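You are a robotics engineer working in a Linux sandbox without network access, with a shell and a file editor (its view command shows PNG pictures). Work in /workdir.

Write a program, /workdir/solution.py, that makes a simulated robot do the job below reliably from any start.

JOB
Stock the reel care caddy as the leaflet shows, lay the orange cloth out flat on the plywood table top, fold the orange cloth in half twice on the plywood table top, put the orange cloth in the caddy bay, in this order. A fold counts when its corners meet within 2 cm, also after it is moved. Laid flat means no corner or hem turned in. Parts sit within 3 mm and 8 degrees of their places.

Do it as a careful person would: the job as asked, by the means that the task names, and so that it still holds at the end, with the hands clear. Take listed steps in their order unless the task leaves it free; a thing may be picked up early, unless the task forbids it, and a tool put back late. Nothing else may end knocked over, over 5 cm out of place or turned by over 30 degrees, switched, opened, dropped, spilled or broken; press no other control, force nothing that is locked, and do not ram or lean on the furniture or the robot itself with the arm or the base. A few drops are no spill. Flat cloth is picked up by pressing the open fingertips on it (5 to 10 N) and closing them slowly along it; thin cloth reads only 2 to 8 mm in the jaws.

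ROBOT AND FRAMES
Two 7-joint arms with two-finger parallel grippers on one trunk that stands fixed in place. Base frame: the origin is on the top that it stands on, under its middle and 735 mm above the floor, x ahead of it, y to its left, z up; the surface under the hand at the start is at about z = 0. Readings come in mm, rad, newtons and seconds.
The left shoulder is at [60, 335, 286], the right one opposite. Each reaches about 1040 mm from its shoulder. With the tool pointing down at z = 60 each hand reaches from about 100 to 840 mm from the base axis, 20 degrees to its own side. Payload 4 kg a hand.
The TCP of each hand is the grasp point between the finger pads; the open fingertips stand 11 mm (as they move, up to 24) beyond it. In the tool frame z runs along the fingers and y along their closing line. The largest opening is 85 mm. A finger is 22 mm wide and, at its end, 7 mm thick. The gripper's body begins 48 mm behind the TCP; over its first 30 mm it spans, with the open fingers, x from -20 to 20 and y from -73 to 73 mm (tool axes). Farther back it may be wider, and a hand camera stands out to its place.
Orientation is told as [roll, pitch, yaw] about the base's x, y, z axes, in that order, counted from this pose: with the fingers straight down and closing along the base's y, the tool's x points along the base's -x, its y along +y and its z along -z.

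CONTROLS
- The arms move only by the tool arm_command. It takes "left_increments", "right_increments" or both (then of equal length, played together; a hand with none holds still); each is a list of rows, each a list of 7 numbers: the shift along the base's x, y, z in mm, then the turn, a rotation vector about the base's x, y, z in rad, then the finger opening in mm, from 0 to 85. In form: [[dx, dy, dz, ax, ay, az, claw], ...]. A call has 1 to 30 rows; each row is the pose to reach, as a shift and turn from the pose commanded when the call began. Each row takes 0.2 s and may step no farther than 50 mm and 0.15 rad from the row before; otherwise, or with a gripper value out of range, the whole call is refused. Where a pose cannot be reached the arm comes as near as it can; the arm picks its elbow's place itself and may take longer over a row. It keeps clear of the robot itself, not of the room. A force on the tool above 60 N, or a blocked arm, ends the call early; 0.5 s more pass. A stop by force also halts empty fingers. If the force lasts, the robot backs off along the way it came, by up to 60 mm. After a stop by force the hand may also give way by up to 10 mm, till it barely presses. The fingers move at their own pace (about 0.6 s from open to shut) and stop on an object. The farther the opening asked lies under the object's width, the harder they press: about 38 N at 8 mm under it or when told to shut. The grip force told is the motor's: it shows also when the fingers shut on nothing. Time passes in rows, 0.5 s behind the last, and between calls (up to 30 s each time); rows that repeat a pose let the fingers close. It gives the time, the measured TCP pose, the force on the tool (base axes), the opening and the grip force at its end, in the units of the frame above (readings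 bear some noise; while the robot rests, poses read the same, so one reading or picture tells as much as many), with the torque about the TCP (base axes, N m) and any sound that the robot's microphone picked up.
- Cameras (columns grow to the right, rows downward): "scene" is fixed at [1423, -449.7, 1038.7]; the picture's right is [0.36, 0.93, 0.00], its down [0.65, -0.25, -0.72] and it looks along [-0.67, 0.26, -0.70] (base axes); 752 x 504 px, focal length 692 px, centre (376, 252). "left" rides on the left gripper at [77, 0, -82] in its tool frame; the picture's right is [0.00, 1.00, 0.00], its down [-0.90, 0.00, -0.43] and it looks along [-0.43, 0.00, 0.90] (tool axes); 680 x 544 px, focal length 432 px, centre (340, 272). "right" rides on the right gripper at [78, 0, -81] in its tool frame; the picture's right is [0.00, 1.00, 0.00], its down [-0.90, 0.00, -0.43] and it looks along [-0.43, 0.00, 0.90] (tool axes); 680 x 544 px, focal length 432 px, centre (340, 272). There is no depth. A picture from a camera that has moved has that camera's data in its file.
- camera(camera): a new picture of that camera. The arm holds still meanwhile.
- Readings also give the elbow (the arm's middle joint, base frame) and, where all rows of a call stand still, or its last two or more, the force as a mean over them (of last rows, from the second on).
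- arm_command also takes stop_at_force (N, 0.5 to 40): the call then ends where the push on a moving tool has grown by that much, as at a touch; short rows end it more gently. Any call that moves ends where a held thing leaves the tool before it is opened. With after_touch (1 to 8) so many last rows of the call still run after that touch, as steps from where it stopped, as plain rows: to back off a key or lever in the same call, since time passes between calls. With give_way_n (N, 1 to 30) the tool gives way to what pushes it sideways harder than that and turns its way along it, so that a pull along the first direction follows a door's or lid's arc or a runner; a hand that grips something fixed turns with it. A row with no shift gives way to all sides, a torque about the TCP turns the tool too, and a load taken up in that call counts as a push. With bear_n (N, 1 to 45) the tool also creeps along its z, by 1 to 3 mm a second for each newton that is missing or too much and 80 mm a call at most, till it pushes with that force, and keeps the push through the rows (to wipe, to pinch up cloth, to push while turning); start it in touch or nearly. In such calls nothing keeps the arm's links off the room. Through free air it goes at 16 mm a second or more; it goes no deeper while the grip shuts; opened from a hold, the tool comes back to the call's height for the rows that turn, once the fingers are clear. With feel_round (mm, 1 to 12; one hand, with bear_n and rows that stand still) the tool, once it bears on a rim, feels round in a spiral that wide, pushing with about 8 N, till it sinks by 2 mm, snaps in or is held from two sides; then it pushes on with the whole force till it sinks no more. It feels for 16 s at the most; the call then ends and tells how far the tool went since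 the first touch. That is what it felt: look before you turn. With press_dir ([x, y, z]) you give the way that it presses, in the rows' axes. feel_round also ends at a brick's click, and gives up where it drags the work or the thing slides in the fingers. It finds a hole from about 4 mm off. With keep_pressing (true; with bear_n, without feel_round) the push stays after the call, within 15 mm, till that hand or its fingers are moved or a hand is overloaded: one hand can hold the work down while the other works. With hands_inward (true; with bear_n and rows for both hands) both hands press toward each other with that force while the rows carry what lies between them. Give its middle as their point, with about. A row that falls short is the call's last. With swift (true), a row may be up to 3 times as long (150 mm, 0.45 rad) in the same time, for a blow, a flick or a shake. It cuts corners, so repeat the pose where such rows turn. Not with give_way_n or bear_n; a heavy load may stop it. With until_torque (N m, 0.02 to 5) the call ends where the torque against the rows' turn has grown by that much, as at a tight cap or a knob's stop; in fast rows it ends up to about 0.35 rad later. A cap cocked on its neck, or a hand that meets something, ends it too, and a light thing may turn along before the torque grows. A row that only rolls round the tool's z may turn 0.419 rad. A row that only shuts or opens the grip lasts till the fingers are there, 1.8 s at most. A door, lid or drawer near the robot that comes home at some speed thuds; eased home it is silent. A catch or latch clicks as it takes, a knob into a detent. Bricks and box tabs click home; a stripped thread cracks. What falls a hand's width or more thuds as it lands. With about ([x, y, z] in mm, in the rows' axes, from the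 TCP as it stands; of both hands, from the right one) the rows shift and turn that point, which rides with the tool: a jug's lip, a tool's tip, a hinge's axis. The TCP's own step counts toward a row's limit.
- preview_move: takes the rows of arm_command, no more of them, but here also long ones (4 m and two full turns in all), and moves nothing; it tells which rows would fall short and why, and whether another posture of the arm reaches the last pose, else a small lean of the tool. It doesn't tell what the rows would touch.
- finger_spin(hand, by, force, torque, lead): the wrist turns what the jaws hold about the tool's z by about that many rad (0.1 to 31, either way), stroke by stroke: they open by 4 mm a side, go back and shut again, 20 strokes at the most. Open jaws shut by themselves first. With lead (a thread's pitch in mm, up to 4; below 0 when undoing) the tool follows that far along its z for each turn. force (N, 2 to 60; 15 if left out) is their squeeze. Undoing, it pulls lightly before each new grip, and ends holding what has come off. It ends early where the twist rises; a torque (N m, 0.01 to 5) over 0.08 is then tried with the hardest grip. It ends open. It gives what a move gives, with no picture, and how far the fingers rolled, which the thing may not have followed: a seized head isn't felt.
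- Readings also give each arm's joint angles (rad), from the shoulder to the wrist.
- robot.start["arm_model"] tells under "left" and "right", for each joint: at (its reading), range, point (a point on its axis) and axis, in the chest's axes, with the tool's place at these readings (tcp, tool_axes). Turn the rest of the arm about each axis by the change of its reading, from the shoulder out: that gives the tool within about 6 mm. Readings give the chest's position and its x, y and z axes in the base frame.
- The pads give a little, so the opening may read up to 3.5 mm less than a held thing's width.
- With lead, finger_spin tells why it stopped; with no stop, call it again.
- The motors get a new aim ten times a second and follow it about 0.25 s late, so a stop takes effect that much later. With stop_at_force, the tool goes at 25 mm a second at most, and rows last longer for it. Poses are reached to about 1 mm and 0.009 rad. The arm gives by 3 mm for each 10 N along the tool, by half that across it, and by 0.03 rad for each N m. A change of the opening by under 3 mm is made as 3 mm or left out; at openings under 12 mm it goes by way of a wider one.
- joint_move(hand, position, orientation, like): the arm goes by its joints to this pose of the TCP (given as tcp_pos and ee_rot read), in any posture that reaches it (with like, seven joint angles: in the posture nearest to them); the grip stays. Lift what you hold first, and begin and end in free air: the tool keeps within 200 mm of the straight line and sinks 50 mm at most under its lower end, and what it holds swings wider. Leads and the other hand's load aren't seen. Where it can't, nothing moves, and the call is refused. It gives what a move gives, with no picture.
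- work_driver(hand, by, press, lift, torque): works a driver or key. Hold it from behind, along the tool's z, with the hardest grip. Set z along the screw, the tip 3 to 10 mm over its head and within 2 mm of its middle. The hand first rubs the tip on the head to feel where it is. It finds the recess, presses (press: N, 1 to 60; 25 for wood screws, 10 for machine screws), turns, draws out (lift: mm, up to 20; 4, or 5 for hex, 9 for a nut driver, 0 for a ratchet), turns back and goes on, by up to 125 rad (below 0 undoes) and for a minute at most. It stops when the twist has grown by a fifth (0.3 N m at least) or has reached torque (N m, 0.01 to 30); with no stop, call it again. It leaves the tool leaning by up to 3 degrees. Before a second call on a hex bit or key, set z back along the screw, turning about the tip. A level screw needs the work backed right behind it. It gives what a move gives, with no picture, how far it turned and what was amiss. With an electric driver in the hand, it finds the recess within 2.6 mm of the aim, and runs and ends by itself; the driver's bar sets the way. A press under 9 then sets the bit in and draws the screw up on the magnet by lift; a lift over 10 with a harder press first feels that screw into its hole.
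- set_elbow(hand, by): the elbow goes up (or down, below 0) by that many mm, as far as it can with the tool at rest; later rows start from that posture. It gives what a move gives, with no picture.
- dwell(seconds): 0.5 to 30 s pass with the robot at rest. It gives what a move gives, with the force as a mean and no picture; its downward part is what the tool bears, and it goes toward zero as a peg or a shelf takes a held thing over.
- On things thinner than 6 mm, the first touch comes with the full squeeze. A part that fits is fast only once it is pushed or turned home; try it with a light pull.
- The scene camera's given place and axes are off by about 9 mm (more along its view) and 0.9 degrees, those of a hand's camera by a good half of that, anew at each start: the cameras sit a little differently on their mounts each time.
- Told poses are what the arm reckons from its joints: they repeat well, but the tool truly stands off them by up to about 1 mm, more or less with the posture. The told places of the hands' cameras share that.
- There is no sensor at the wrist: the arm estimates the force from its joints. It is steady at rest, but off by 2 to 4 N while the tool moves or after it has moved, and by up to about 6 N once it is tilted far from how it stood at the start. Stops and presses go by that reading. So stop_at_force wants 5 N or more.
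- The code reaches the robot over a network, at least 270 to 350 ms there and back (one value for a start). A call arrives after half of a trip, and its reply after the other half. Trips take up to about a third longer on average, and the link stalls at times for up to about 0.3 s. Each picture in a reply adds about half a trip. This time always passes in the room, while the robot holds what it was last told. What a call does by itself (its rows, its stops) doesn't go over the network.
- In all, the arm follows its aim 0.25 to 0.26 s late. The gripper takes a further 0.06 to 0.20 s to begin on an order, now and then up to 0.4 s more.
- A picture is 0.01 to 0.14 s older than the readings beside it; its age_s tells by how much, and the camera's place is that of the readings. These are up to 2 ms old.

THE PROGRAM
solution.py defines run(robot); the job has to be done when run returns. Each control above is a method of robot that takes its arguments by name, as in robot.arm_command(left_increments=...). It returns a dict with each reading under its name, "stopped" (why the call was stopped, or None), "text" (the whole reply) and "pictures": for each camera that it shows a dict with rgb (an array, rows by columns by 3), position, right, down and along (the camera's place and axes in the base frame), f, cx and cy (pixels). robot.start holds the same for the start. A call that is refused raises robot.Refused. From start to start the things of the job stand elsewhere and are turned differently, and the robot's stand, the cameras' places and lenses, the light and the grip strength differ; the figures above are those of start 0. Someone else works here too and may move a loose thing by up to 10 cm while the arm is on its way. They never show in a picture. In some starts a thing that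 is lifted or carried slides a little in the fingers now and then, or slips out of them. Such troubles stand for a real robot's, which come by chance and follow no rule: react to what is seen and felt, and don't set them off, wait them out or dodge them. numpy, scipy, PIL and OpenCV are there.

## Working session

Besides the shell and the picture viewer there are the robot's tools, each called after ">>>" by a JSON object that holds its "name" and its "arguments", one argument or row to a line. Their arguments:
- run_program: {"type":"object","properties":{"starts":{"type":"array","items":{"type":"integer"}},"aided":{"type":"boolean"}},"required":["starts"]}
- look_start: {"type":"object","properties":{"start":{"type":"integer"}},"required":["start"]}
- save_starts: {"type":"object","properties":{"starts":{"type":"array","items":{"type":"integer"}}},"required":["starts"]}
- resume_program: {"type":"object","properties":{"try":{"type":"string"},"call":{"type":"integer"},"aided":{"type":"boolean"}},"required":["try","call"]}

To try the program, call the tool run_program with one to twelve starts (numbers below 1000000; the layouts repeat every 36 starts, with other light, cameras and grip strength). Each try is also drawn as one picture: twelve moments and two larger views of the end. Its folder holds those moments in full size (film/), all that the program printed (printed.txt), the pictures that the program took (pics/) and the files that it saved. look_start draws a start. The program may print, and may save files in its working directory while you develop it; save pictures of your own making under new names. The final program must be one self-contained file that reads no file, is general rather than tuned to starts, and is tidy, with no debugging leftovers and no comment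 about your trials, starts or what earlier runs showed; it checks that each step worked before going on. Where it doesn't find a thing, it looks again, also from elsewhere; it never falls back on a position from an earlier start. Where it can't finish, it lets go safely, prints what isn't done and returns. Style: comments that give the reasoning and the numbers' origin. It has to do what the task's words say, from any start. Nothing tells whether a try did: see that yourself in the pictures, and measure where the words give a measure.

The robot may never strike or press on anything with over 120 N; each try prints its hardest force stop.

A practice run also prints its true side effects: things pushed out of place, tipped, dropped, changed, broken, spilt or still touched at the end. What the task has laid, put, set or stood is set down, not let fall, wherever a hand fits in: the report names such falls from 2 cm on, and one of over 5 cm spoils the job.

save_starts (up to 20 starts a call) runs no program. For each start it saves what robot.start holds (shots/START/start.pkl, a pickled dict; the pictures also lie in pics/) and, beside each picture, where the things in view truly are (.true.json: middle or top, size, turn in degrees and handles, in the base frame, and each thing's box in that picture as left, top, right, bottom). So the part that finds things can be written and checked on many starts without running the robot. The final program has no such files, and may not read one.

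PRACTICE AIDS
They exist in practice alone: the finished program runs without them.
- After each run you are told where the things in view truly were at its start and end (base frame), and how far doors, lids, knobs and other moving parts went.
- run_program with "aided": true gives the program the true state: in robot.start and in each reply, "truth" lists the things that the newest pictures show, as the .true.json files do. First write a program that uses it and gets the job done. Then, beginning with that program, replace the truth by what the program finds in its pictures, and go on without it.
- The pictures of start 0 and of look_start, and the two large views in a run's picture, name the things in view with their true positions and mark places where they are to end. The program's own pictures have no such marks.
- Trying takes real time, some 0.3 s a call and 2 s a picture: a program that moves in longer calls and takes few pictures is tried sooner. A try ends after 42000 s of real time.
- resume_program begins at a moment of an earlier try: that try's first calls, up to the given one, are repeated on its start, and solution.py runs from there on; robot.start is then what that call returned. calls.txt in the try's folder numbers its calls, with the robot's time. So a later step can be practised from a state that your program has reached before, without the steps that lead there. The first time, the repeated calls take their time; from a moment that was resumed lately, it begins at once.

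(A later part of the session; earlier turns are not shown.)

```bash
cd /workdir; cat src/30_caddy.py src/40_parts.py
```

```text
# --------------------------------------------------------------------------- the caddy

# The caddy's build, measured on calibrated pictures of it.
CADDY_HALF = np.array([139.0, 135.0])
BAY_MIDDLE, BAY_HALF, BAY_Z = np.array([0.0, -26.0]), np.array([131.0, 101.0]), 8.0
RACK_V, RACK_HALF_WIDTH, RACK_Z = 105.0, 30.0, 28.0
HOLE_U = np.array([-107.0, -59.0, -15.5, 24.0, 59.5, 91.0, 119.0])
HOLE_D = np.array([39.0, 34.0, 30.0, 26.0, 22.0, 18.0, 15.0])
HOLE_V, HOLE_Z = 108.0, 8.0
LABEL_V, LABEL_HALF = 82.0, np.array([12.75, 4.8])


def rack_edges():
    """Points on the holes' rims and the labels' borders, with normals from dark to light."""
    ring = np.array([toward(a)[:2] for a in np.arange(24) * np.pi / 12])
    points, normals = [], []
    for u, d in zip(HOLE_U, HOLE_D):
        points += list([u, HOLE_V] + ring * d / 2)
        normals += list(ring)
        for s in (-1, 1):
            points += [[u + 4.5 * k, LABEL_V + s * LABEL_HALF[1]] for k in range(-2, 3)]
            points += [[u + s * LABEL_HALF[0], LABEL_V + 2.5 * k] for k in (-1, 1)]
            normals += [[0, -s]] * 5 + [[-s, 0]] * 2
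    return np.array([at(p, RACK_Z) for p in points]), np.array([at(n, 0) for n in normals])


RACK_POINTS, RACK_NORMALS = rack_edges()


def find_rack(view, centre, half, angles):
    """Match dark holes beside white labels in a top view; gives (correlation, caddy pose)."""
    step = 2.5
    ground = grid(centre, (half, half), step, RACK_Z)
    pixels = view.project(ground)
    top = view.sample(view.grey, pixels)
    top = (top - cv2.GaussianBlur(top, (0, 0), 20 / step)) * view.sees(pixels)
    patch = grid((0, 0), (140, 140), step, 0)
    best = -1.0, None
    for angle in angles:
        u, v, _ = np.moveaxis(patch @ turn(angle) + [0, RACK_V, 0], -1, 0)
        du = np.abs(u[..., None] - HOLE_U)
        holes = (np.hypot(du, v[..., None] - HOLE_V) < HOLE_D / 2).any(-1)
        labels = (du < LABEL_HALF[0]).any(-1) & (np.abs(v - LABEL_V) < LABEL_HALF[1])
        rack = (np.abs(u) < CADDY_HALF[0] - 2) & (np.abs(v - RACK_V) < RACK_HALF_WIDTH - 2)
        pattern = labels * 1.0 - holes
        pattern = ((pattern - pattern[rack].mean()) * rack).astype(np.float32)
        match = cv2.matchTemplate(top, pattern, cv2.TM_CCORR)
        energy = cv2.matchTemplate(top * top, rack.astype(np.float32), cv2.TM_CCORR)
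        score = match / np.sqrt((np.abs(energy) + 0.01 * rack.sum()) * (pattern ** 2).sum())
        j, i = np.unravel_index(score.argmax(), score.shape)
        if score[j, i] > best[0]:
            middle = ground[j + len(patch) // 2, i + len(patch) // 2] - turn(angle)[:, 1] * RACK_V
            best = score[j, i], np.array([middle[0], middle[1], wrap(angle)])
    return best


def measure_rack(view, pose, reach):
    """The steepest step within reach of each rack edge: (indices, pixels, pixel normals)."""
    def pixels_of(offsets):
        return view.project(to_base(pose, RACK_POINTS + offsets))

    pixels = pixels_of(0)
    across = pixels_of(RACK_NORMALS) - pixels
    normal = unit((pixels_of(np.cross(UP, RACK_NORMALS)) - pixels)[:, ::-1] * [1, -1])
    normal *= np.sign((normal * across).sum(1))[:, None]
    steps = np.linspace(-1, 1, 41) * max(2.5, reach * np.linalg.norm(across, axis=1).mean())
    pitch = steps[1] - steps[0]
    profile = np.exp(view.sample(view.grey, pixels[:, None] + steps[:, None] * normal[:, None]))
    slope = gaussian_filter1d(profile, 0.6 / pitch, axis=1, order=1, mode="nearest") / pitch
    peak = slope.argmax(1)
    good = (peak % 40 > 0) & view.sees(pixels) & (slope.max(1) > 0.05 * profile.mean(1))
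    a, b, c = (slope[np.arange(len(peak)), np.clip(peak + k, 0, 40)] for k in (-1, 0, 1))
    offset = steps[peak] + pitch * 0.5 * (a - c) / np.minimum(a - 2 * b + c, -1e-9)
    return np.flatnonzero(good), (pixels + offset[:, None] * normal)[good], normal[good]


def rack_misfit(view, pose, edges):
    index, pixels, normal = edges
    return ((view.project(to_base(pose, RACK_POINTS[index])) - pixels) * normal).sum(1)


def fit_rack(view, pose, free_height=False):
    """Refine the pose on one picture; gives (share of edges that fit, pose, edges).

    free_height lets the camera's height give, as it must before the camera is calibrated.
    """
    place, first = view.p, np.append(pose, 0.0)
    x = first

    def misfit(x):
        view.p = place + UP * x[3] * free_height
        # What a partial view of the rack leaves open stays as it was.
        return np.append(rack_misfit(view, x, edges), (x - first) * [0.1, 0.1, 50, 0.01])

    share = 0.0
    for reach in (4.0, 2.5, 1.2):
        edges = measure_rack(view, x, reach)
        if len(edges[0]) < 30:
            share = 0.0
            break
        x = least_squares(misfit, x, loss="soft_l1", f_scale=0.5, x_scale=[1, 1, 0.01, 1]).x
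        share = (np.abs(misfit(x)[:-4]) < 1).sum() / len(RACK_POINTS)
    view.p = place
    return share, x[:3], edges


def fit_mount(sightings, pose):
    """Fit all (view, edges) at once; gives caddy pose, camera mount and each view's misfit."""
    spread = np.array([8, 8, 12, 0.015, 0.015, 0.015])   # how far a mount is told to be off

    def misfit(x):
        errors = [rack_misfit(view.place(x[3:]), x, edges) for view, edges in sightings]
        return np.concatenate(errors + [x[3:] / spread])

    x = least_squares(misfit, np.append(pose, np.zeros(6)), loss="soft_l1", f_scale=0.5,
                      x_scale="jac").x
    return x[:3], x[3:], [np.median(np.abs(rack_misfit(view.place(x[3:]), x, edges)))
                          for view, edges in sightings]


def label_white(view, pose):
    """The colour of the rack's labels in this picture: the reference for all other colours."""
    spots = np.concatenate([grid((u, LABEL_V), (11, 3.5), 1, RACK_Z) for u in HOLE_U])
    pixels = view.project(to_base(pose, spots))
    colours = view.sample(view.log, pixels)[view.sees(pixels)]
    bright = colours.mean(1)
    return np.median(colours[bright >= np.percentile(bright, 70)], 0)


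# ---------------------------------------------------------------------- the containers

# Mean and spread of each paint in View.tones against the labels' white. The flat top of
# a black cap mirrors the ceiling and looks grey ("lid").
PAINTS = {
    "blue": ((-0.15, -0.45, -1.5), (0.20, 0.17, 0.55)),
    "green": ((-0.40, 0.55, -1.4), (0.22, 0.20, 0.55)),
    "yellow": ((0.27, 1.00, -0.8), (0.15, 0.28, 0.55)),
    "red": ((1.05, 0.28, -1.4), (0.27, 0.20, 0.55)),
    "purple": ((0.50, -0.58, -1.2), (0.20, 0.25, 0.55)),
    "white": ((0.04, 0.03, -0.35), (0.10, 0.12, 0.40)),
    "black": ((0.14, 0.06, -1.95), (0.18, 0.18, 0.45)),
    "lid": ((-0.03, -0.10, -1.05), (0.10, 0.11, 0.50)),
}

# bands: (height of the upper end, radius there, paint), from the foot up.
Part = namedtuple("Part", "name hole radius bands")


def container(name, hole, radius, paint, label, shoulder, neck, height, cap="black"):
    """A round container with a 15 mm label; neck is (height, radius) where the cap begins."""
    bands = [(label, radius, paint), (label + 15, radius, "white"), (shoulder, radius, paint)]
    if neck:
        bands.append((neck[0], neck[1], paint))
    bands.append((height, neck[2] if neck else radius, cap))
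    return Part(name, hole, radius, bands)


# In the leaflet's order: step 2 the two jars, step 3 the two bottles, step 4 the three
# tubes. The holes shrink along the rack, each 2 mm wider than its container.
PARTS = [
    container("grease jar", 0, 18.5, "blue", 18, 36.5, None, 47),
    container("polish jar", 1, 16.0, "white", 26, 44.5, None, 55),
    container("cleaner bottle", 2, 14.0, "green", 47.5, 65, (72, 7.0, 7.0), 87),
    container("reel oil bottle", 3, 12.0, "yellow", 32, 49, (57, 4.5, 1.3), 81),
    container("swab tube", 4, 10.0, "red", 53, 71.5, None, 82),
    container("wax stick", 5, 8.0, "black", 27, 45, None, 64, cap="white"),
    container("graphite tube", 6, 6.5, "purple", 30, 48, (54, 3.5, 1.3), 75),
]

# Where a container is: the middle of its foot, its axis, and how well the picture agrees.
Sighting = namedtuple("Sighting", "foot axis score")
NOT_SEEN = Sighting(np.zeros(3), UP, 0.0)


def height_of(part):
    return part.bands[-1][0]


def sunk(part, depth):
    """What shows of the container when it stands that deep in a hole."""
    return part._replace(bands=[(z - depth, r, paint) for z, r, paint in part.bands
                                if z > depth + 3])


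def sections(part):
    """(lower height, lower radius, upper height, upper radius, paint) of each band."""
    low = (0.0, part.radius)
    for z, r, paint in part.bands:
        yield (*low, z, r, paint)
        low = z, r


def facing(axis, sight):
    """Two unit vectors across the axis: toward the camera and to the side of that."""
    front = unit(sight - axis * (sight @ axis) + 1e-6 * np.cross(axis, [1, 2, 3]))
    return front, np.cross(axis, front)


def skin(part, axis, sight):
    """Surface points (from the foot) that face a camera in the direction sight, by paint."""
    front, side = facing(axis, sight)
    around = np.array([np.cos(a) * front + np.sin(a) * side for a in np.linspace(-1.1, 1.1, 7)])
    patches = {}
    for z0, r0, z1, r1, paint in sections(part):
        for t in np.arange(2.0, z1 - z0 - 0.9, 5.0) / (z1 - z0):
            patches.setdefault(paint, []).append(axis * (z0 + t * (z1 - z0))
                                                 + around * (r0 + t * (r1 - r0)))
    z, r, paint = part.bands[-1]
    if r > 5 and sight @ axis > 0.5:
        disc = np.concatenate([around * 0.8, around * -0.8, around[::3] * 0.3]) * r + axis * z
        patches.setdefault("lid" if paint == "black" else paint, []).append(disc)
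    return {paint: np.concatenate(rows) for paint, rows in patches.items()}


def contours(part, axis, sight):
    """Points and tangents (from the foot) of the outline and of the borders between bands."""
    front, side = facing(axis, sight)
    points, tangents = [], []

    def arc(z, r, angles):
        for a in angles:
            points.append(axis * z + r * (np.cos(a) * front + np.sin(a) * side))
            tangents.append(np.cos(a) * side - np.sin(a) * front)

    for z0, r0, z1, r1, paint in sections(part):
        if r0 == part.radius:
            arc(z0, r0, np.linspace(-1.3, 1.3, 13))
        if r0 == r1:
            for z, s in itertools.product(np.arange(z0 + 1.5, z1, 3.0), (-1, 1)):
                points.append(axis * z + s * side * (r0 + 0.2))
                tangents.append(axis)
    z, r, _ = part.bands[-1]
    if r > 5:
        arc(z, r, np.arange(36) * np.pi / 18)
    return np.array(points), np.array(tangents)


def paint_maps(view, white):
    """For each paint, how much each pixel looks like it (0 to 1)."""
    tones = view.tones(white)
    return {name: np.exp(-0.5 * (((tones - np.float32(mean)) / np.float32(spread)) ** 2).sum(2))
            for name, (mean, spread) in PAINTS.items()}


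def likeness(view, maps, part, feet, axis):
    """How well the container's paints match at each of these feet; all paints count alike."""
    scores = np.zeros(len(feet))
    sights = unit(view.p - feet - axis * height_of(part) / 2)
    groups = np.unique(np.round(sights * 5), axis=0, return_inverse=True)[1].ravel()
    for group in np.unique(groups):   # feet seen from much the same side share their points
        members = groups == group
        shares = []
        for paint, points in skin(part, axis, unit(sights[members].mean(0))).items():
            pixels = view.project(feet[members, None] + points)
            # What is hidden speaks neither for nor against it.
            match = np.where(view.sees(pixels), view.sample(maps[paint], pixels), 0.15)
            shares.append(match.mean(1))
        scores[members] = np.prod(np.array(shares) + 0.004, axis=0) ** (1 / len(shares))
    return scores


def crispness(view, part, feet, axis):
    """How strong the picture's edges are along the container's contours at each of these feet."""
    foot = feet.mean(0)
    points, tangents = contours(part, axis, unit(view.p - foot - axis * height_of(part) / 2))
    along = unit(view.project(foot + points + tangents) - view.project(foot + points))
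    pixels = view.project(feet[:, None] + points)
    across = (view.sample(view.slopes[0], pixels) * along[:, 1:]
              - view.sample(view.slopes[1], pixels) * along[:, :1])
    return (np.sqrt(np.linalg.norm(across, axis=-1)) * view.sees(pixels)).mean(1)


def sharpen(view, maps, part, foot, axis):
    """Shift the foot on its level: first by the paints, then by the contours."""
    feet = grid(foot, (4, 4), 0.5, foot[2]).reshape(-1, 3)
    scores = likeness(view, maps, part, feet, axis)
    feet = feet[scores >= 0.8 * scores.max()]
    foot = feet[crispness(view, part, feet, axis).argmax()]
    feet = grid(foot, (0.4, 0.4), 0.1, foot[2]).reshape(-1, 3)
    return Sighting(feet[crispness(view, part, feet, axis).argmax()], axis, scores.max())


def floor_under(caddy, points):
    """Height of what a thing rests on there: the table, the bay's floor, or rack and walls."""
    local = from_base(caddy, points)[..., :2]
    floor = np.where((np.abs(local) < CADDY_HALF).all(-1), RACK_Z, 0.0)
    return np.where((np.abs(local - BAY_MIDDLE) < BAY_HALF).all(-1), BAY_Z, floor)


def places(caddy, centre, half, step):
    """A grid of resting places round the centre."""
    points = grid(centre, (half, half), step, 0).reshape(-1, 3)
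    points[:, 2] = floor_under(caddy, points)
    return points


def near_paint(view, maps, part, points):
    """Which of these points show within 8 pixels of the container's body paint."""
    pixels = view.project(points)
    paint = cv2.dilate(maps[part.bands[0][2]], np.ones((17, 17), np.uint8))
    return view.sees(pixels) & (view.sample(paint, pixels) > 0.3)


def find_standing(view, maps, part, feet):
    """The best of these places for the container upright."""
    feet = feet[near_paint(view, maps, part, feet + UP * part.bands[0][0] / 2)]
    if not len(feet):
        return NOT_SEEN
    return sharpen(view, maps, part, feet[likeness(view, maps, part, feet, UP).argmax()], UP)


def find_lying(view, maps, part, rests):
    """The best of these places, and the best heading, for the container on its side."""
    # The middle of its lowest band lies over the place, one radius up.
    bands = rests + UP * part.radius
    bands, best = bands[near_paint(view, maps, part, bands)], NOT_SEEN
    for angle in np.radians(np.arange(0, 360, 8)) if len(bands) else ():
        feet = bands - toward(angle) * part.bands[0][0] / 2
        scores = likeness(view, maps, part, feet, toward(angle))
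        if scores.max() > best.score:
            best = Sighting(feet[scores.argmax()], toward(angle), scores.max())
    return best


def fit_freely(looks, part, sighting):
    """Place and slant of a fallen container from several (view, maps): it may lean on something."""
    half = height_of(part) / 2
    middle = sighting.foot + sighting.axis * half

    def placed(x):
        angle, slant = heading(sighting.axis) + x[3] / half, x[4] / half
        axis = toward(angle) * np.cos(slant) + UP * np.sin(slant)
        return (middle + x[:3] - axis * half)[None], axis

    def misfit(x):
        return -sum(likeness(view, maps, part, *placed(x))[0]
                    * (0.1 + crispness(view, part, *placed(x))[0]) for view, maps in looks)

    # Seen from one side only, a higher place looks much like a nearer one: start from several.
    ray = (looks[0][0].p - middle) / (looks[0][0].p - middle)[2]
    starts = [np.append(ray * up, [0, slant])
              for up, slant in itertools.product((-8, 0, 10, 20), (-12, 0, 12))]
    fits = [minimize(misfit, x, method="Nelder-Mead",
                     options={"initial_simplex": x + 4 * np.eye(6, 5), "xatol": 0.2})
            for x in sorted(starts, key=misfit)[:3]]
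    feet, axis = placed(min(fits, key=lambda fit: fit.fun).x)
    return Sighting(feet[0], axis,
                    max(likeness(view, maps, part, feet, axis)[0] for view, maps in looks))
```

```bash
cd /workdir; cat src/50_bench.py
```

```text
# --------------------------------------------------------------------------- the bench

# The hand as balls in the tool frame (x, y, z, radius): knuckles, body, camera, wrist.
HAND_BALLS = np.array([[0, 0, -8, 16], [0, 38, -50, 28], [0, -38, -50, 28], [-12, 0, -100, 45],
                       [75, 0, -97, 32], [55, 22, -152, 35], [55, -22, -152, 35],
                       [0, 0, -160, 48], [0, 0, -230, 52], [0, 0, -310, 66]], float)
UPPER_ARM, FOREARM = 421.0, 314.0
LEAFLET_HEIGHT, LEAFLET_SLOPE = 265.0, np.radians(60)
TALLEST = 95.0          # top of the tallest container in the caddy
CELL = 5.0


def forearm_of(hand, wrist):
    """From the wrist to the elbow, with the elbow up."""
    span, along = min(dist(wrist, SHOULDER[hand]), LONGEST), unit(wrist - SHOULDER[hand])
    back = (span ** 2 + FOREARM ** 2 - UPPER_ARM ** 2) / (2 * span)
    return unit(UP - along * along[2]) * np.sqrt(max(FOREARM ** 2 - back ** 2, 0)) - along * back


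def can_take(hand, pose):
    """Whether the pose is in reach, with the last two joints well off their stops."""
    fingers = axes_of(pose)[:, 2]
    wrist = pose[:3] - WRIST_BACK * fingers
    return bool(SHORTEST <= dist(wrist, SHOULDER[hand]) <= LONGEST + 1
                and np.hypot(*(wrist - SHOULDER[hand])[:2]) > 160
                and unit(forearm_of(hand, wrist)) @ fingers < 0.25     # a bend under 105 degrees
                and abs(wrap(pose[3] - heading(outward(hand, pose)))) < 2.0)


def arm_balls(hand, pose):
    """Centres and radii of balls that enclose the hand and the forearm."""
    centres = pose[:3] + HAND_BALLS[:, :3] @ axes_of(pose).T
    forearm = centres[-1] + np.outer([0.3, 0.6, 0.9], forearm_of(hand, centres[-1]))
    return np.vstack([centres, forearm]), np.append(HAND_BALLS[:, 3], [55.0] * 3)


def gap_between(poses):
    """The least distance between the two arms at these poses."""
    (a, ra), (b, rb) = (arm_balls(hand, poses[hand]) for hand in HANDS)
    return (np.linalg.norm(a[:, None] - b, axis=2) - ra[:, None] - rb).min()


def outside_box(points, low, high):
    return np.linalg.norm(np.maximum(np.maximum(low - points, points - high), 0), axis=-1)


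class Bench:
    """What the pictures have shown of the table: caddy, leaflet and the free top."""

    def __init__(self):
        self.caddy = {}       # by hand: each arm's reckoning is about 1 mm off the other's
        self.white = {}       # by hand: the labels' colour in that camera
        self.cells = grid((500, -100), (750, 850), CELL, 0)
        self.top = np.zeros(self.cells.shape[:2], bool)
        self.room = None      # distance of each cell from the border of the free top
        self.leaflet = None   # its two ends in u and its foot in v

    def frame(self):
        return np.mean(list(self.caddy.values()), 0)

    def add_view(self, hand, view):
        """Plywood and cloth are warmer than the labels; the floor and the leaflet are not."""
        pixels = view.project(self.cells)
        tones = cv2.GaussianBlur(view.sample(view.tones(self.white[hand]), pixels), (0, 0), 1)
        warm = (tones[..., 0] + tones[..., 1] > 0.13) & (tones[..., 2] > -1.3) & view.sees(pixels)
        warm = cv2.morphologyEx(warm.astype(np.uint8), cv2.MORPH_OPEN, np.ones((5, 5), np.uint8))
        labels = cv2.connectedComponents(warm, connectivity=4)[1]
        self.top |= (labels == np.bincount(labels[warm > 0], minlength=1).argmax()) & (warm > 0)
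        local = from_base(self.frame(), self.cells)[..., :2]
        caddy = (np.abs(local) < CADDY_HALF).all(-1)
        free = binary_fill_holes(self.top | caddy) & ~caddy
        self.room = CELL * (distance_transform_edt(free) - distance_transform_edt(~free))
        # The leaflet is what covers the top behind the rack; its ends are sought from outside.
        def first_covered(u, v):
            line = np.column_stack(np.broadcast_arrays(u, v, 0))
            return line[(self.room_at(to_base(self.frame(), line)) < 0).argmax()]

        foot = min(first_covered(u, np.arange(150, 400, CELL))[1] for u in (-80, -40, 0, 40))
        ends = [first_covered(side * np.arange(400, 0, -CELL), foot + 60)[0] for side in (-1, 1)]
        self.leaflet = (*ends, foot - 15)   # it may stand a little askew

    def shift_caddy(self, hand, pose):
        change = pose - self.caddy[hand]
        self.caddy = {hand: old + change for hand, old in self.caddy.items()}

    def room_at(self, points):
        """How far these points lie inside the free top; below zero outside it."""
        index = (np.asarray(points)[..., 1::-1] - self.cells[0, 0, 1::-1]) / CELL
        return map_coordinates(self.room, np.moveaxis(index, -1, 0), order=1, mode="nearest")

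    def clearance(self, hand, pose, tallest_in_bay=0.0):
        """How far the arm keeps off the caddy, what stands in it and the leaflet."""
        centres, radii = arm_balls(hand, pose)
        local = from_base(self.frame(), centres)
        u, v, z = local.T
        first, last, foot = self.leaflet or (-400, 400, CADDY_HALF[1])
        face = (foot - v) * np.sin(LEAFLET_SLOPE) + z * np.cos(LEAFLET_SLOPE)
        aside = np.maximum(first - u, u - last)
        front = np.maximum(face, z - LEAFLET_HEIGHT)
        leaflet = np.where((aside > 0) & (front > 0), np.hypot(aside, front),
                           np.maximum(aside, front))
        walls = outside_box(local, at(-CADDY_HALF, 0), at(CADDY_HALF, max(RACK_Z, tallest_in_bay)))
        rack = outside_box(local, [HOLE_U[0] - 20, HOLE_V - 20, 0],
                           [HOLE_U[-1] + 8, HOLE_V + 20, TALLEST])
        return (np.minimum.reduce([leaflet, walls, rack]) - radii).min()


def route(bench, hand, start, goal, lowest):
    """Up, across and down to the goal, crossing no lower than lowest and clear of the bench."""
    for z in np.arange(lowest, 451, 30):
        ends = [reaching(hand, changed(pose, z=max(pose[2], z))) for pose in (start, goal)]
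        ends[0][3] = ends[1][3] + wrap(ends[0][3] - ends[1][3])
        if all(bench.clearance(hand, pose, TALLEST) > 15 for pose in np.linspace(*ends, 12)[1:-1]):
            break
    return [changed(ends[0], opening=start[6]), ends[1], goal]


def travel(rig, bench, hand, goal, lowest=130.0):
    return rig.go(hand, *route(bench, hand, rig.pose(hand), goal, lowest))


def park(rig, bench, hand):
    if dist(rig.pose(hand)[:3], parking(hand)[:3]) > 20:
        travel(rig, bench, hand, parking(hand))


def above(hand, p, turned=0.0):
    """Fingers down over the point, the camera turned by so much from the far side."""
    return reaching(hand, pose_at(p, heading(outward(hand, p)) + turned))


def find_caddy(rig, bench, hand):
    """Look over the table, spot by spot, till the rack shows; gives the caddy's rough pose."""
    for spot in ((400, -80), (400, 200), (400, -380), (700, 150), (700, -300)):
        pose = overlook(hand, spot, 560)
        if pose is None:
            continue
        travel(rig, bench, hand, pose) if bench.caddy else rig.go(hand, pose)
        view = rig.look(hand)
        share, caddy, edges = fit_rack(
            view, find_rack(view, spot, 450, np.radians(np.arange(0, 360, 3)))[1], True)
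        if share > 0.45:
            return caddy, (view, edges)
    raise Trouble("the caddy wasn't found")


def refind_rack(view, caddy, free_height=False):
    """fit_rack from a pose that may be a few centimetres and degrees off."""
    rack = to_base(caddy, (0, RACK_V, 0))
    rough = find_rack(view, rack, 180, caddy[2] + np.radians([-3, -1.5, 0, 1.5, 3]))[1]
    return fit_rack(view, rough, free_height)


def calibrate(rig, bench, hand):
    """Find the caddy, and from views of its rack the camera's true mount.

    Turning the hand tells the mount's shift from the caddy's, moving it tells their turns apart.
    """
    caddy, overview = find_caddy(rig, bench, hand)
    sightings = [overview]
    for u, z, turned in ((70, 260, -1.2), (0, 320, 0), (-70, 240, 1.2), (-60, 300, 0.6),
                         (60, 260, -0.6), (0, 250, 0)):
        rig.go(hand, above(hand, to_base(caddy, (u, 60, z)), turned))
        rig.wait(0.5)
        view = rig.look(hand)
        share, _, edges = refind_rack(view, caddy, True)
        if share > 0.45:
            sightings.append((view, edges))
        if len(sightings) >= 4:
            pose, mount, misfits = fit_mount(sightings, caddy)
            if max(misfits) < 0.5:   # pixels
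                rig.mount[hand], bench.caddy[hand] = mount, pose
                bench.white[hand] = label_white(overview[0].place(mount), pose)
                bench.add_view(hand, overview[0])
                return
            del sightings[int(np.argmax(misfits))]
    raise Trouble(f"the {hand} camera couldn't be calibrated on the caddy")


def nearer_hand(p):
    return min(HANDS, key=lambda hand: dist(p[:2], SHOULDER[hand][:2]))


def other(hand):
    return HANDS[hand == "left"]


def survey(rig):
    """Calibrate both cameras and map the table round the caddy."""
    bench = Bench()
    rig.move({hand: [changed(rig.pose(hand), z=450)] for hand in HANDS})
    for hand in HANDS:
        rig.unwind(hand)
    for hand in HANDS:
        calibrate(rig, bench, hand)
        for u, v in itertools.product((-400, 400), (-170, 170)):
            spot = to_base(bench.caddy[hand], (u, v, 0))
            pose = overlook(hand, spot, 600)
            if spot[0] > 250 and nearer_hand(spot) == hand and pose is not None:
                travel(rig, bench, hand, pose)
                bench.add_view(hand, rig.look(hand))
        park(rig, bench, hand)
    return bench
```

```bash
cd /workdir; cat src/60_stock.py src/90_run.py; cat dev/hook.py dev/x1.py dev/load.py dev/build.sh
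```

```text
# ---------------------------------------------------------------------------- stocking

SURE = 0.33             # likeness: a container in plain view gives over 0.4, other things under 0.3
GRIP_HEIGHT = 48.0      # TCP over the foot: the fingertips clear the rack, the palm the caps
HOVER = 80.0            # over the grip: the fingertips pass over all caps


def hole_of(part, caddy, z=HOLE_Z):
    return to_base(caddy, (HOLE_U[part.hole], HOLE_V, z))


def in_its_hole(view, maps, part, caddy):
    """Whether the picture shows the container upright and fully down in its own hole."""
    rim = hole_of(part, caddy, RACK_Z)
    down = sharpen(view, maps, sunk(part, RACK_Z - HOLE_Z), rim, UP)
    on_top = sharpen(view, maps, part, rim, UP)
    return down.score > max(0.28, on_top.score) and dist(down.foot, rim) < 3.5


def finger_balls(pose):
    """The two fingers and their links as centres and radii."""
    balls = np.array([[0, side * (pose[6] / 2 + out), z, r] for side in (-1, 1) for out, z, r in
                      ((4, 14, 8), (5, 0, 10), (8, -15, 12), (20, -35, 17))])
    return pose[:3] + balls[:, :3] @ axes_of(pose).T, balls[:, 3]


class Stocking:
    """Stands the containers in their holes, one after the other."""

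    def __init__(self, rig, bench):
        self.rig, self.bench = rig, bench
        self.seen = {}        # by hole: the last sighting of each container that is still out
        self.seated = set()

    def hand_for(self, *points):
        """The arm on the bay's side works clear of the leaflet; it is taken if it reaches."""
        def strain(hand):
            spans = [dist(p[:2], SHOULDER[hand][:2]) for p in points]
            behind = from_base(self.bench.frame(), SHOULDER[hand])[1] > 0
            return max(0, max(spans) - 690, SHORTEST - min(spans)) + behind

        hand = min(HANDS, key=strain)
        park(self.rig, self.bench, other(hand))
        return hand

    def look(self, hand):
        view = self.rig.look(hand)
        return view, paint_maps(view, self.bench.white[hand])

    def missing(self):
        return [part for part in PARTS if part.hole not in self.seated | set(self.seen)]

    def others(self, part):
        """The other containers as a chain of balls each: centres and radii."""
        places = {hole: Sighting(hole_of(PARTS[hole], self.bench.frame()), UP, 1.0)
                  for hole in self.seated} | self.seen
        balls = [[0, 0, -1000, 0]]
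        for hole, (foot, axis, _) in places.items():
            r, height = PARTS[hole].radius, height_of(PARTS[hole])
            if hole != part.hole:
                balls += [[*(foot + axis * s), r + 1] for s in np.linspace(r / 2, height - r / 2, 9)]
        return np.array(balls)[:, :3], np.array(balls)[:, 3]

    def gap(self, part, centres, radii):
        """How far these balls keep off the other containers."""
        others, sizes = self.others(part)
        return (np.linalg.norm(centres[:, None] - others, axis=2) - sizes - radii[:, None]).min()

    def spot_all(self, hand, centre):
        """Note where one new picture shows the containers that are missing."""
        view, maps = self.look(hand)
        share, caddy, _ = refind_rack(view, self.bench.caddy[hand])
        if share > 0.45 and dist(caddy[:2], self.bench.caddy[hand][:2]) > 2:
            self.bench.shift_caddy(hand, caddy)
        caddy = self.bench.caddy[hand]
        rests = places(caddy, centre, 200, 3.0)
        rests = rests[(rests[:, 2] > 0) | (self.bench.room_at(rests) > -20)]
        for part in self.missing():
            sighting = find_standing(view, maps, part, rests)
            if sighting.score < 0.45:
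                if in_its_hole(view, maps, part, caddy):
                    self.seated.add(part.hole)
                    continue
                sighting = max(sighting, find_lying(view, maps, part, rests), key=lambda s: s.score)
            middle = sighting.foot + sighting.axis * height_of(part) / 2
            print(" ", part.name, round(sighting.score, 2), from_base(caddy, sighting.foot).round(1), sighting.axis.round(2))
            if sighting.score > SURE and self.gap(part, middle[None], np.zeros(1)) > 0:
                self.seen[part.hole] = sighting

    def search(self, part):
        """Look at the bay from several sides, then round the caddy, till the container shows."""
        self.seen = {}
        for u, v in ((0, -26), (0, 90), (0, -230), (240, 0), (-240, 0)):
            spot = to_base(self.bench.frame(), (u, v, 0))
            hand = self.hand_for(spot)
            for turned in (-1.1, 1.1, 0, -1.9, 1.9):
                # From 70 mm beyond the spot the camera looks back at it and sees things' sides.
                beyond = 70 * toward(heading(outward(hand, spot)) + turned)
                pose = above(hand, at(spot + beyond, 290), turned)
                if can_take(hand, pose) and self.bench.clearance(hand, pose) > 20:
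                    travel(self.rig, self.bench, hand, pose)
                    self.spot_all(hand, spot)
                if not self.missing():
                    return
            if part not in self.missing():
                return
        raise Trouble(f"the {part.name} wasn't found")

    def close_on(self, hand, part):
        rig, width = self.rig, 2 * part.radius
        # 4 mm under its width presses with about 20 N: enough, and no harm to a thin tube.
        rig.go(hand, *(changed(rig.pose(hand), opening=width + d) for d in (6, -4)))
        return self.holds(hand, part)

    def holds(self, hand, part):
        return (self.rig.read[hand + "_grip_force"] > 8
                and abs(self.rig.width(hand) - 2 * part.radius) < 4)

    def let_go(self, hand, part):
        rig = self.rig
        here = changed(rig.pose(hand), opening=max(rig.opening[hand], 2 * part.radius + 14))
        rig.go(hand, here)
        back = here[:3] - axes_of(here)[:, 2] * HOVER   # out along the fingers
        rig.go(hand, reaching(hand, pose_at(back, here[3], here[4:6], here[6])))

    def put_down(self, hand, part):
        """Set whatever is still held on what lies under it, and let go."""
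        if self.rig.read[hand + "_grip_force"] > 8:
            here = self.rig.pose(hand)
            self.rig.go(hand, changed(here, z=tip_drop(here)), stop_at_force=6)
        self.let_go(hand, part)

    def take(self, hand, part):
        """Grip the standing container; gives its foot in the tool frame, or None."""
        rig, bench, foot = self.rig, self.bench, self.seen[part.hole].foot
        caddy, opening = bench.caddy[hand], 2 * part.radius + 24

        def grip_at(foot, facing):
            return reaching(hand, pose_at(foot + UP * GRIP_HEIGHT, facing, opening=opening))

        def room(facing):   # closing across the rack's line is best: so it goes into the hole
            grip = grip_at(foot, facing)
            return (min(self.gap(part, *finger_balls(grip)), bench.clearance(hand, grip) + 10, 6)
                    - abs(facing - caddy[2]) - 100 * (not can_take(hand, grip)))

        facing = max(caddy[2] + np.radians(np.arange(-90, 91, 15)), key=room)
        # Someone may move it at any time: look from above, and again from between the fingers.
        # From 20 mm aside the camera sees enough of even the squat jar's side.
        hover = changed(grip_at(foot, facing), opening=WIDE, by=UP * HOVER + 20 * toward(facing))
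        travel(rig, bench, hand, reaching(hand, hover))
        sighting = find_standing(*self.look(hand), part, places(caddy, foot, 21, 2.0))
        print(part.name, "hover", round(sighting.score, 2), (sighting.foot - foot).round(1))
        if sighting.score < SURE:
            return None
        grip = grip_at(sighting.foot, facing)
        rig.go(hand, reaching(hand, changed(grip, by=UP * HOVER)))
        if not rig.go(hand, grip, stop_at_force=8):
            sighting = sharpen(*self.look(hand), part, sighting.foot, UP)
            print(part.name, "near", round(sighting.score, 2), (sighting.foot - grip[:3]).round(1))
            # The palm hides the cap now, so the likeness is lower.
            if sighting.score > 0.22 and self.close_on(hand, part):
                now = rig.pose(hand)
                return (sighting.foot - now[:3]) @ axes_of(now) * [1, 0, 1]   # centred by the pads
        self.let_go(hand, part)
        return None

    def low_way(self, part, start, end, facing):
        """A point to pass on a way between the other containers, foot just over the rack."""
        across = toward(facing + np.pi / 2) * (part.radius + 6)
        outline = np.array([UP * 10, UP * 30, UP * 45 + across, UP * 45 - across])
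        radii = np.array([part.radius, part.radius, 13, 13])

        def room(via):
            way = np.vstack([np.linspace(start, via, 25), np.linspace(via, end, 25)])
            return self.gap(part, (way[:, None] + outline).reshape(-1, 3), np.tile(radii, 50))

        caddy = self.bench.frame()
        vias = to_base(caddy, grid((0, 20), (130, 50), 10, start[2]).reshape(-1, 3))
        best = max(vias, key=lambda p: min(room(p), 7) - 0.01 * (dist(start, p) + dist(p, end)))
        return best if room(best) > 3.5 else None

    def insert(self, hand, part, held):
        """Carry the container to its hole and lower it in; True if it reached the bottom."""
        rig, caddy, grip = self.rig, self.bench.caddy[hand], self.rig.pose(hand)
        start, turned = grip[:3] + axes_of(grip) @ held, caddy[2] - grip[3]

        def with_foot(p, turned=turned):
            pose = pose_at(p, grip[3] + turned, turn(turned) @ at(grip[4:6], 0), grip[6])
            return changed(pose, by=-axes_of(pose) @ held)

        def over_hole(z):
            return with_foot(hole_of(part, caddy, z))

        # Carried low it has little way to fall; otherwise it goes over all the caps.
        z, via = RACK_Z + 10, None
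        if abs(turned) < 0.1 and not self.missing() and start[2] <= BAY_Z + 2:
            via = self.low_way(part, at(start, z), hole_of(part, caddy, z), caddy[2])
        if via is not None:
            way = [with_foot(at(start, z), 0), with_foot(via), over_hole(z)]
            stopped = rig.go(hand, *way, stop_at_force=10)
        else:
            z = max(TALLEST, start[2]) + 18
            stopped = rig.go(hand, with_foot(at(start, z), 0), over_hole(z), over_hole(RACK_Z + 16),
                             step=25)
        if stopped or not self.holds(hand, part):
            return False
        for feel in (True, False):
            rig.go(hand, *[over_hole(RACK_Z + 5)] * feel,
                   over_hole(HOLE_Z - 8) if feel else changed(rig.pose(hand), by=-25 * UP),
                   stop_at_force=6)
            high = rig.pose(hand)[2] - over_hole(HOLE_Z)[2]
            print(part.name, "lowered", round(high, 1))
            if high < 5 or not self.holds(hand, part):   # the rim is 20 mm over the bottom
                return high < 5
            if feel:
                rig.go(hand, rig.pose(hand), bear_n=9, feel_round=4)
        # It doesn't go in: stand it back where it was, to be taken afresh.
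        z = max(TALLEST, start[2]) + 18
        rig.go(hand, changed(rig.pose(hand), z=over_hole(z)[2]), with_foot(at(start, z), 0),
               with_foot(start + 25 * UP, 0), step=25)
        return False

    def side_grips(self, hand, part, sighting):
        """Grips across a fallen container, the fingers leaning toward its foot, with their merit."""
        caddy, (foot, axis, _) = self.bench.caddy[hand], sighting
        along, body = unit(at(axis, 0)), [z for z, r, _ in part.bands if r == part.radius][-1]
        across = np.cross(UP, along)
        for lean, back, s, aside in itertools.product(
                np.radians([45, 35, 25, 15]), (0, np.pi), (min(body - 10, 42), 26), (0, -7, 7)):
            point = foot + axis * s
            grip = pose_at(point + across * aside, heading(along) + back, -along * lean,
                           2 * part.radius + 22)
            grip[:3] -= 10 * axes_of(grip)[:, 2]
            # The shut fingertips stay 2 mm off whatever lies under them.
            tips = [point + across * (aside + side * (part.radius + out))
                    for side in (-1, 1) for out in (12, 18)]
            lowest = floor_under(caddy, np.array(tips)).max() + 2
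            raised = max(0, lowest + tip_drop(changed(grip, opening=2 * part.radius)) - grip[2])
            grip[2] += raised
            if can_take(hand, grip) and lowest < point[2] + part.radius / 3:
                balls = [np.concatenate(pair) for pair in
                         zip(finger_balls(grip), (b[1:] for b in arm_balls(hand, grip)))]
                room = min(self.gap(part, *balls), self.bench.clearance(hand, grip) + 22, 8)
                yield room + 4 * lean - 0.2 * raised - 0.1 * abs(aside) + 0.05 * s, grip

    def stand_up(self, hand, part):
        """Pick up a fallen container, turn it upright and stand it on the free table top."""
        rig, bench, sighting, looks = self.rig, self.bench, self.seen[part.hole], []
        middle = sighting.foot + sighting.axis * height_of(part) / 2
        for turned in (-1.2, 1.2):
            beyond = 10 * toward(heading(outward(hand, middle)) + turned)
            travel(rig, bench, hand, above(hand, at(middle + beyond, 150), turned))
            looks.append(self.look(hand))
        sighting = fit_freely(looks, part, sighting)
        grips = list(self.side_grips(hand, part, sighting))
        print(part.name, "fallen", sighting, max(grips, key=lambda g: g[0], default=None))
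        if sighting.score < SURE or not grips:
            return
        grip = max(grips, key=lambda g: g[0])[1]
        travel(rig, bench, hand, reaching(hand, changed(grip, z=TALLEST + 50)))
        if rig.go(hand, grip, stop_at_force=7):
            rig.go(hand, changed(rig.pose(hand), by=2 * UP))
        if not self.close_on(hand, part):
            self.let_go(hand, part)
            return
        grip, along = rig.pose(hand), unit(at(sighting.axis, 0))
        held = (sighting.foot - grip[:3]) @ axes_of(grip) * [1, 0, 1]
        lean = np.arccos(sighting.axis[2]) + at(grip[4:6], 0) @ along
        options = []
        for foot, angle in itertools.product(places(bench.frame(), bench.frame(), 280, 40),
                                             np.radians(np.arange(0, 360, 30))):
            if (bench.room_at(foot) > 60 and 350 < dist(foot[:2], SHOULDER[hand][:2]) < 660
                    and abs(from_base(bench.frame(), foot)[0]) < 220):   # short of the cloth
                pose = pose_at(foot, angle + grip[3] - heading(along), toward(angle) * lean, grip[6])
                pose[:3] -= axes_of(pose) @ held
                if all(can_take(hand, changed(pose, by=UP * up)) for up in (0, 140)):
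                    room = min(bench.clearance(hand, pose, TALLEST),
                               self.gap(part, *arm_balls(hand, pose)), 30)
                    options.append((room - 0.02 * dist(foot, middle)
                                    - 3 * abs(wrap(pose[3] - grip[3])), pose))
        if options:
            upright = max(options, key=lambda option: option[0])[1]
            print("upright", max(options, key=lambda option: option[0]))
            if rig.go(hand, changed(grip, z=190), changed(upright, z=190),
                      changed(upright, by=15 * UP), step=25):
                self.let_go(hand, part)
                return
        self.put_down(hand, part)

    def stock(self, part):
        for _ in range(10):
            if part in self.missing():
                self.search(part)
            if part.hole in self.seated:
                return
            foot, axis, _ = self.seen[part.hole]
            hand = self.hand_for(foot, hole_of(part, self.bench.frame()))
            if axis[2] < 1:
                self.stand_up(hand, part)
            elif (held := self.take(hand, part)) is not None:
                if self.insert(hand, part, held):
                    self.let_go(hand, part)
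                    self.rig.go(hand, changed(self.rig.pose(hand), opening=WIDE,
                                              by=15 * toward(self.bench.caddy[hand][2])))
                    view, maps = self.look(hand)
                    # The caddy stands loose, and feeling for a hole may have pushed it a little.
                    share, caddy, _ = fit_rack(view, self.bench.caddy[hand])
                    print(part.name, "caddy", round(share, 2), (hole_of(part, caddy) - hole_of(part, self.bench.caddy[hand])).round(1))
                    if share > 0.12:
                        self.bench.shift_caddy(hand, caddy)
                    if in_its_hole(view, maps, part, self.bench.caddy[hand]):
                        self.seated.add(part.hole)
                else:
                    self.put_down(hand, part)
            del self.seen[part.hole]
        raise Trouble(f"the {part.name} isn't in its hole")


def run(robot):
    rig = Rig(robot)
    bench = survey(rig)
    stocking = Stocking(rig, bench)
    for part in PARTS:
        stocking.stock(part)
    for hand in HANDS:
        park(rig, bench, hand)


# ======================= dev harness
import sys, os, time, pickle, traceback
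np.set_printoptions(precision=2, suppress=True, linewidth=200)
class _Proxy:
    def __init__(s, robot):
        s.r, s.start, s.Refused, s.n, s.np, s.t0 = robot, robot.start, robot.Refused, 0, 0, time.time(); s.truth = {}
        s.keep(robot.start)
    def keep(s, rep):
        for t in rep.get('truth') or []: s.truth[t['name']] = t
    def __getattr__(s, name):
        f = getattr(s.r, name)
        def call(**kw):
            s.n += 1
            try: rep = f(**kw)
            except s.Refused as e:
                print('  #REFUSED', name, e); s.n -= 1; raise
            s.keep(rep)
            if name == 'camera':
                cam = kw['camera']; pic = dict(rep['pictures'][cam]); s.np += 1
                pic['truth'] = rep.get('truth'); pic['cam'] = cam; pic['read'] = {k: v for k, v in rep.items() if k not in ('pictures', 'truth')}
                pic['rgb'] = cv2.imencode('.jpg', np.ascontiguousarray(pic['rgb']), [1, 97, cv2.IMWRITE_JPEG_SAMPLING_FACTOR, 0x111111])[1]
                pickle.dump(pic, open('c%03d.pkl' % s.n, 'wb')); print('  #%d picture %s' % (s.n, cam))
            elif name != 'preview_move':
                hands = [h for h in HANDS if h + '_increments' in kw or kw.get('hand') == h] or []
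                opts = {k: v for k, v in kw.items() if 'increments' not in k and k not in ('hand', 'position', 'orientation', 'like')}
                o = '  #%d %.0fs/%.0fr %s %s' % (s.n, rep.get('clock', 0), time.time() - s.t0, name if name != 'arm_command' else '', opts or '')
                for h in hands:
                    o += ' | %s %s F%s w%.1f g%.0f q3,5,6,7 %s ez%d' % (h[0], np.round(rep[h + '_tcp_pos'], 1), np.round(rep[h + '_force']).astype(int), rep[h + '_gripper_width'], rep[h + '_grip_force'], np.round(np.array(rep[h + '_joint angles'])[[2, 4, 5, 6]], 1), rep[h + '_elbow'][2])
                if rep.get('stopped'): o += ' STOP: ' + rep['stopped'][:110]
                for l in rep.get('text', '').split('\n'):
                    if any(w in l.lower() for w in ('sound', 'heard', 'thud', 'short', 'felt', 'note')): o += ' TXT: ' + l[:160]
                print(o)
            return rep
        return call
_run = run
def run(robot):
    global PROXY
    out = sys.stdout; sys.stdout = open('log.txt', 'w', buffering=1); PROXY = _Proxy(robot)
    try: (dev_run if 'dev_run' in globals() else _run)(PROXY)
    except Exception:
        traceback.print_exc(file=sys.stdout); print(traceback.format_exc()[-300:], file=out)
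    sys.stdout = out
def save_state(rig, bench, name='state.pkl'):
    pickle.dump(dict(mount=rig.mount, bench=vars(bench)), open(name, 'wb'))
def load_state(rig, path):
    d = pickle.load(open(path, 'rb')); rig.mount = d['mount']; bench = Bench(); vars(bench).update(d['bench']); return bench
_survey = survey
def survey(rig):
    bench = _survey(rig); save_state(rig, bench)
    print('survey', bench.caddy, bench.leaflet, rig.mount)
    return bench
def dev_run(robot):
    """stock, but first topple one or two containers on purpose to practise the recovery"""
    start = int(os.getcwd().split('start')[-1]); rng = np.random.default_rng(start)
    rig = Rig(robot); bench = survey(rig); st = Stocking(rig, bench)
    victim = PARTS[start % 7]
    for part in PARTS:
        if part is victim:
            if part in st.missing(): st.search(part)
            hand = st.hand_for(st.seen[part.hole].foot); held = st.take(hand, part); p = rig.pose(hand)
            a = rng.uniform(0, 2 * np.pi); q = changed(p, z=170)
            q2 = pose_at(to_base(bench.frame(), (rng.uniform(-70, 70), rng.uniform(-60, 0), 150)), p[3], toward(a) * 0.6, p[6])
            rig.go(hand, q, reaching(hand, q2)); rig.go(hand, changed(rig.pose(hand), opening=85)); rig.wait(2); st.seen = {}
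            rig.look(hand); print('DROPPED', robot.truth.get(part.name))
        st.stock(part)
        if part.hole > victim.hole and not [s for s in st.seen.values() if s.axis[2] < 1] and start % 2: break
    for hand in HANDS: park(rig, bench, hand)
import glob,pickle,time,os,sys
for f in sorted(glob.glob('/workdir/src/[1-8]*.py')): exec(compile(open(f).read(),f,'exec'))
np.set_printoptions(precision=2,suppress=True,linewidth=190)
def pic_of(path):
    p=pickle.load(open(path,'rb'))
    if p['rgb'].ndim<3: p['rgb']=cv2.imdecode(p['rgb'],1)
    return p
def state_of(d):
    s=pickle.load(open(d+'/state.pkl','rb')); b=Bench(); vars(b).update(s['bench']); return s['mount'],b
def view_of(d,n):
    m,b=state_of(d); p=pic_of(f'{d}/c{n:03d}.pkl'); return View(p,m.get(p['cam'],np.zeros(6))),p,b
sys.path.insert(0,'/workdir/dev')
from mont import mont
#!/bin/bash
# build.sh [dev experiment file]: without 'final', the dev harness is appended
cd /workdir
if [ "$1" == final ]; then cat src/*.py > solution.py; else cat src/*.py dev/hook.py $@ > solution.py; fi
python3 -c "import solution" && rm -rf __pycache__ && wc -l solution.py
```

View /workdir/start0/pics/000_scene.png

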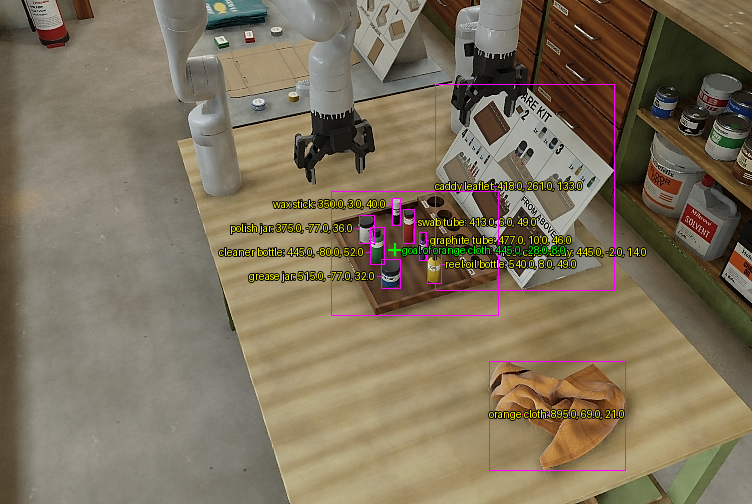

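```bash
cd /workdir; cat dev/t12.py; ls runs runs/008* | head -60; ls dev
```

```text
exec(open('/workdir/dev/load.py').read())
d='runs/008_start0'; m,b=state_of(d)
st=Stocking(None,b)
TR=np.array([(70,-75),(-70,-75),(0,-78),(95,10),(-32,8),(-95,5),(32,12)])
st.seen={k:Sighting(to_base(b.frame(),(*TR[k],8)),UP,1) for k in range(7)}
for p in PARTS:
    t=time.time(); v=st.low_way(p,at(st.seen[p.hole].foot,38),hole_of(p,b.frame(),38),0); print(p.name,None if v is None else from_base(b.frame(),v),round(time.time()-t,2)); del st.seen[p.hole]; st.seated.add(p.hole)
st.seated={0,1,2}
for k in (3,6):
  for a in range(0,360,60):
    s=Sighting(to_base(b.frame(),(0,-26,8+PARTS[k].radius)),toward(np.radians(a)),1); g=list(st.side_grips('right',PARTS[k],s)); print(k,a,len(g),max(g,key=lambda x:x[0],default=None))
v,p,b=view_of('runs/008_start0',27); maps=paint_maps(v,b.white['right']); rests=places(b.frame(),b.frame(),200,3.0); rests=rests[(rests[:,2]>0)|(b.room_at(rests)>-20)]
for part in PARTS:
    t=time.time(); s=find_standing(v,maps,part,rests); t1=time.time(); l=find_lying(v,maps,part,rests); print(part.name,round(s.score,2),round(l.score,2),round(t1-t,2),round(time.time()-t1,2))
t=time.time(); print(fit_freely([(v,maps)]*2,part,l),time.time()-t)
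runs:
002_start1
004_start0
005_start0
005_start2
005_start29
005_start8
006_start10
006_start13
006_start17
006_start2
006_start22
006_start29
006_start30
006_start7
007_start1
007_start3
007_start31
007_start34
007_start5
008_start0
008_start1
008_start10
008_start13
008_start15
008_start2
008_start24
008_start3
008_start31
008_start33
008_start5
008_start7

runs/008_start0:
c005.pkl
c007.pkl
c009.pkl
c011.pkl
c013.pkl
c016.pkl
c018.pkl
c020.pkl
c022.pkl
c024.pkl
c027.pkl
c029.pkl
c032.pkl
c035.pkl
c040.pkl
c042.pkl
c045.pkl
c048.pkl
c053.pkl
c055.pkl
c058.pkl
c061.pkl
c066.pkl
c068.pkl
c070.pkl
c072.pkl
build.sh
e1.py
e2.py
e3.py
e4.py
hook.py
lib0.py
load.py
m1.py
mont.py
t1.py
t10.py
t11.py
t12.py
t2.py
t3.py
t4.py
t5.py
t6.py
t7.py
t8.py
t9.py
vis1.py
x1.py
```

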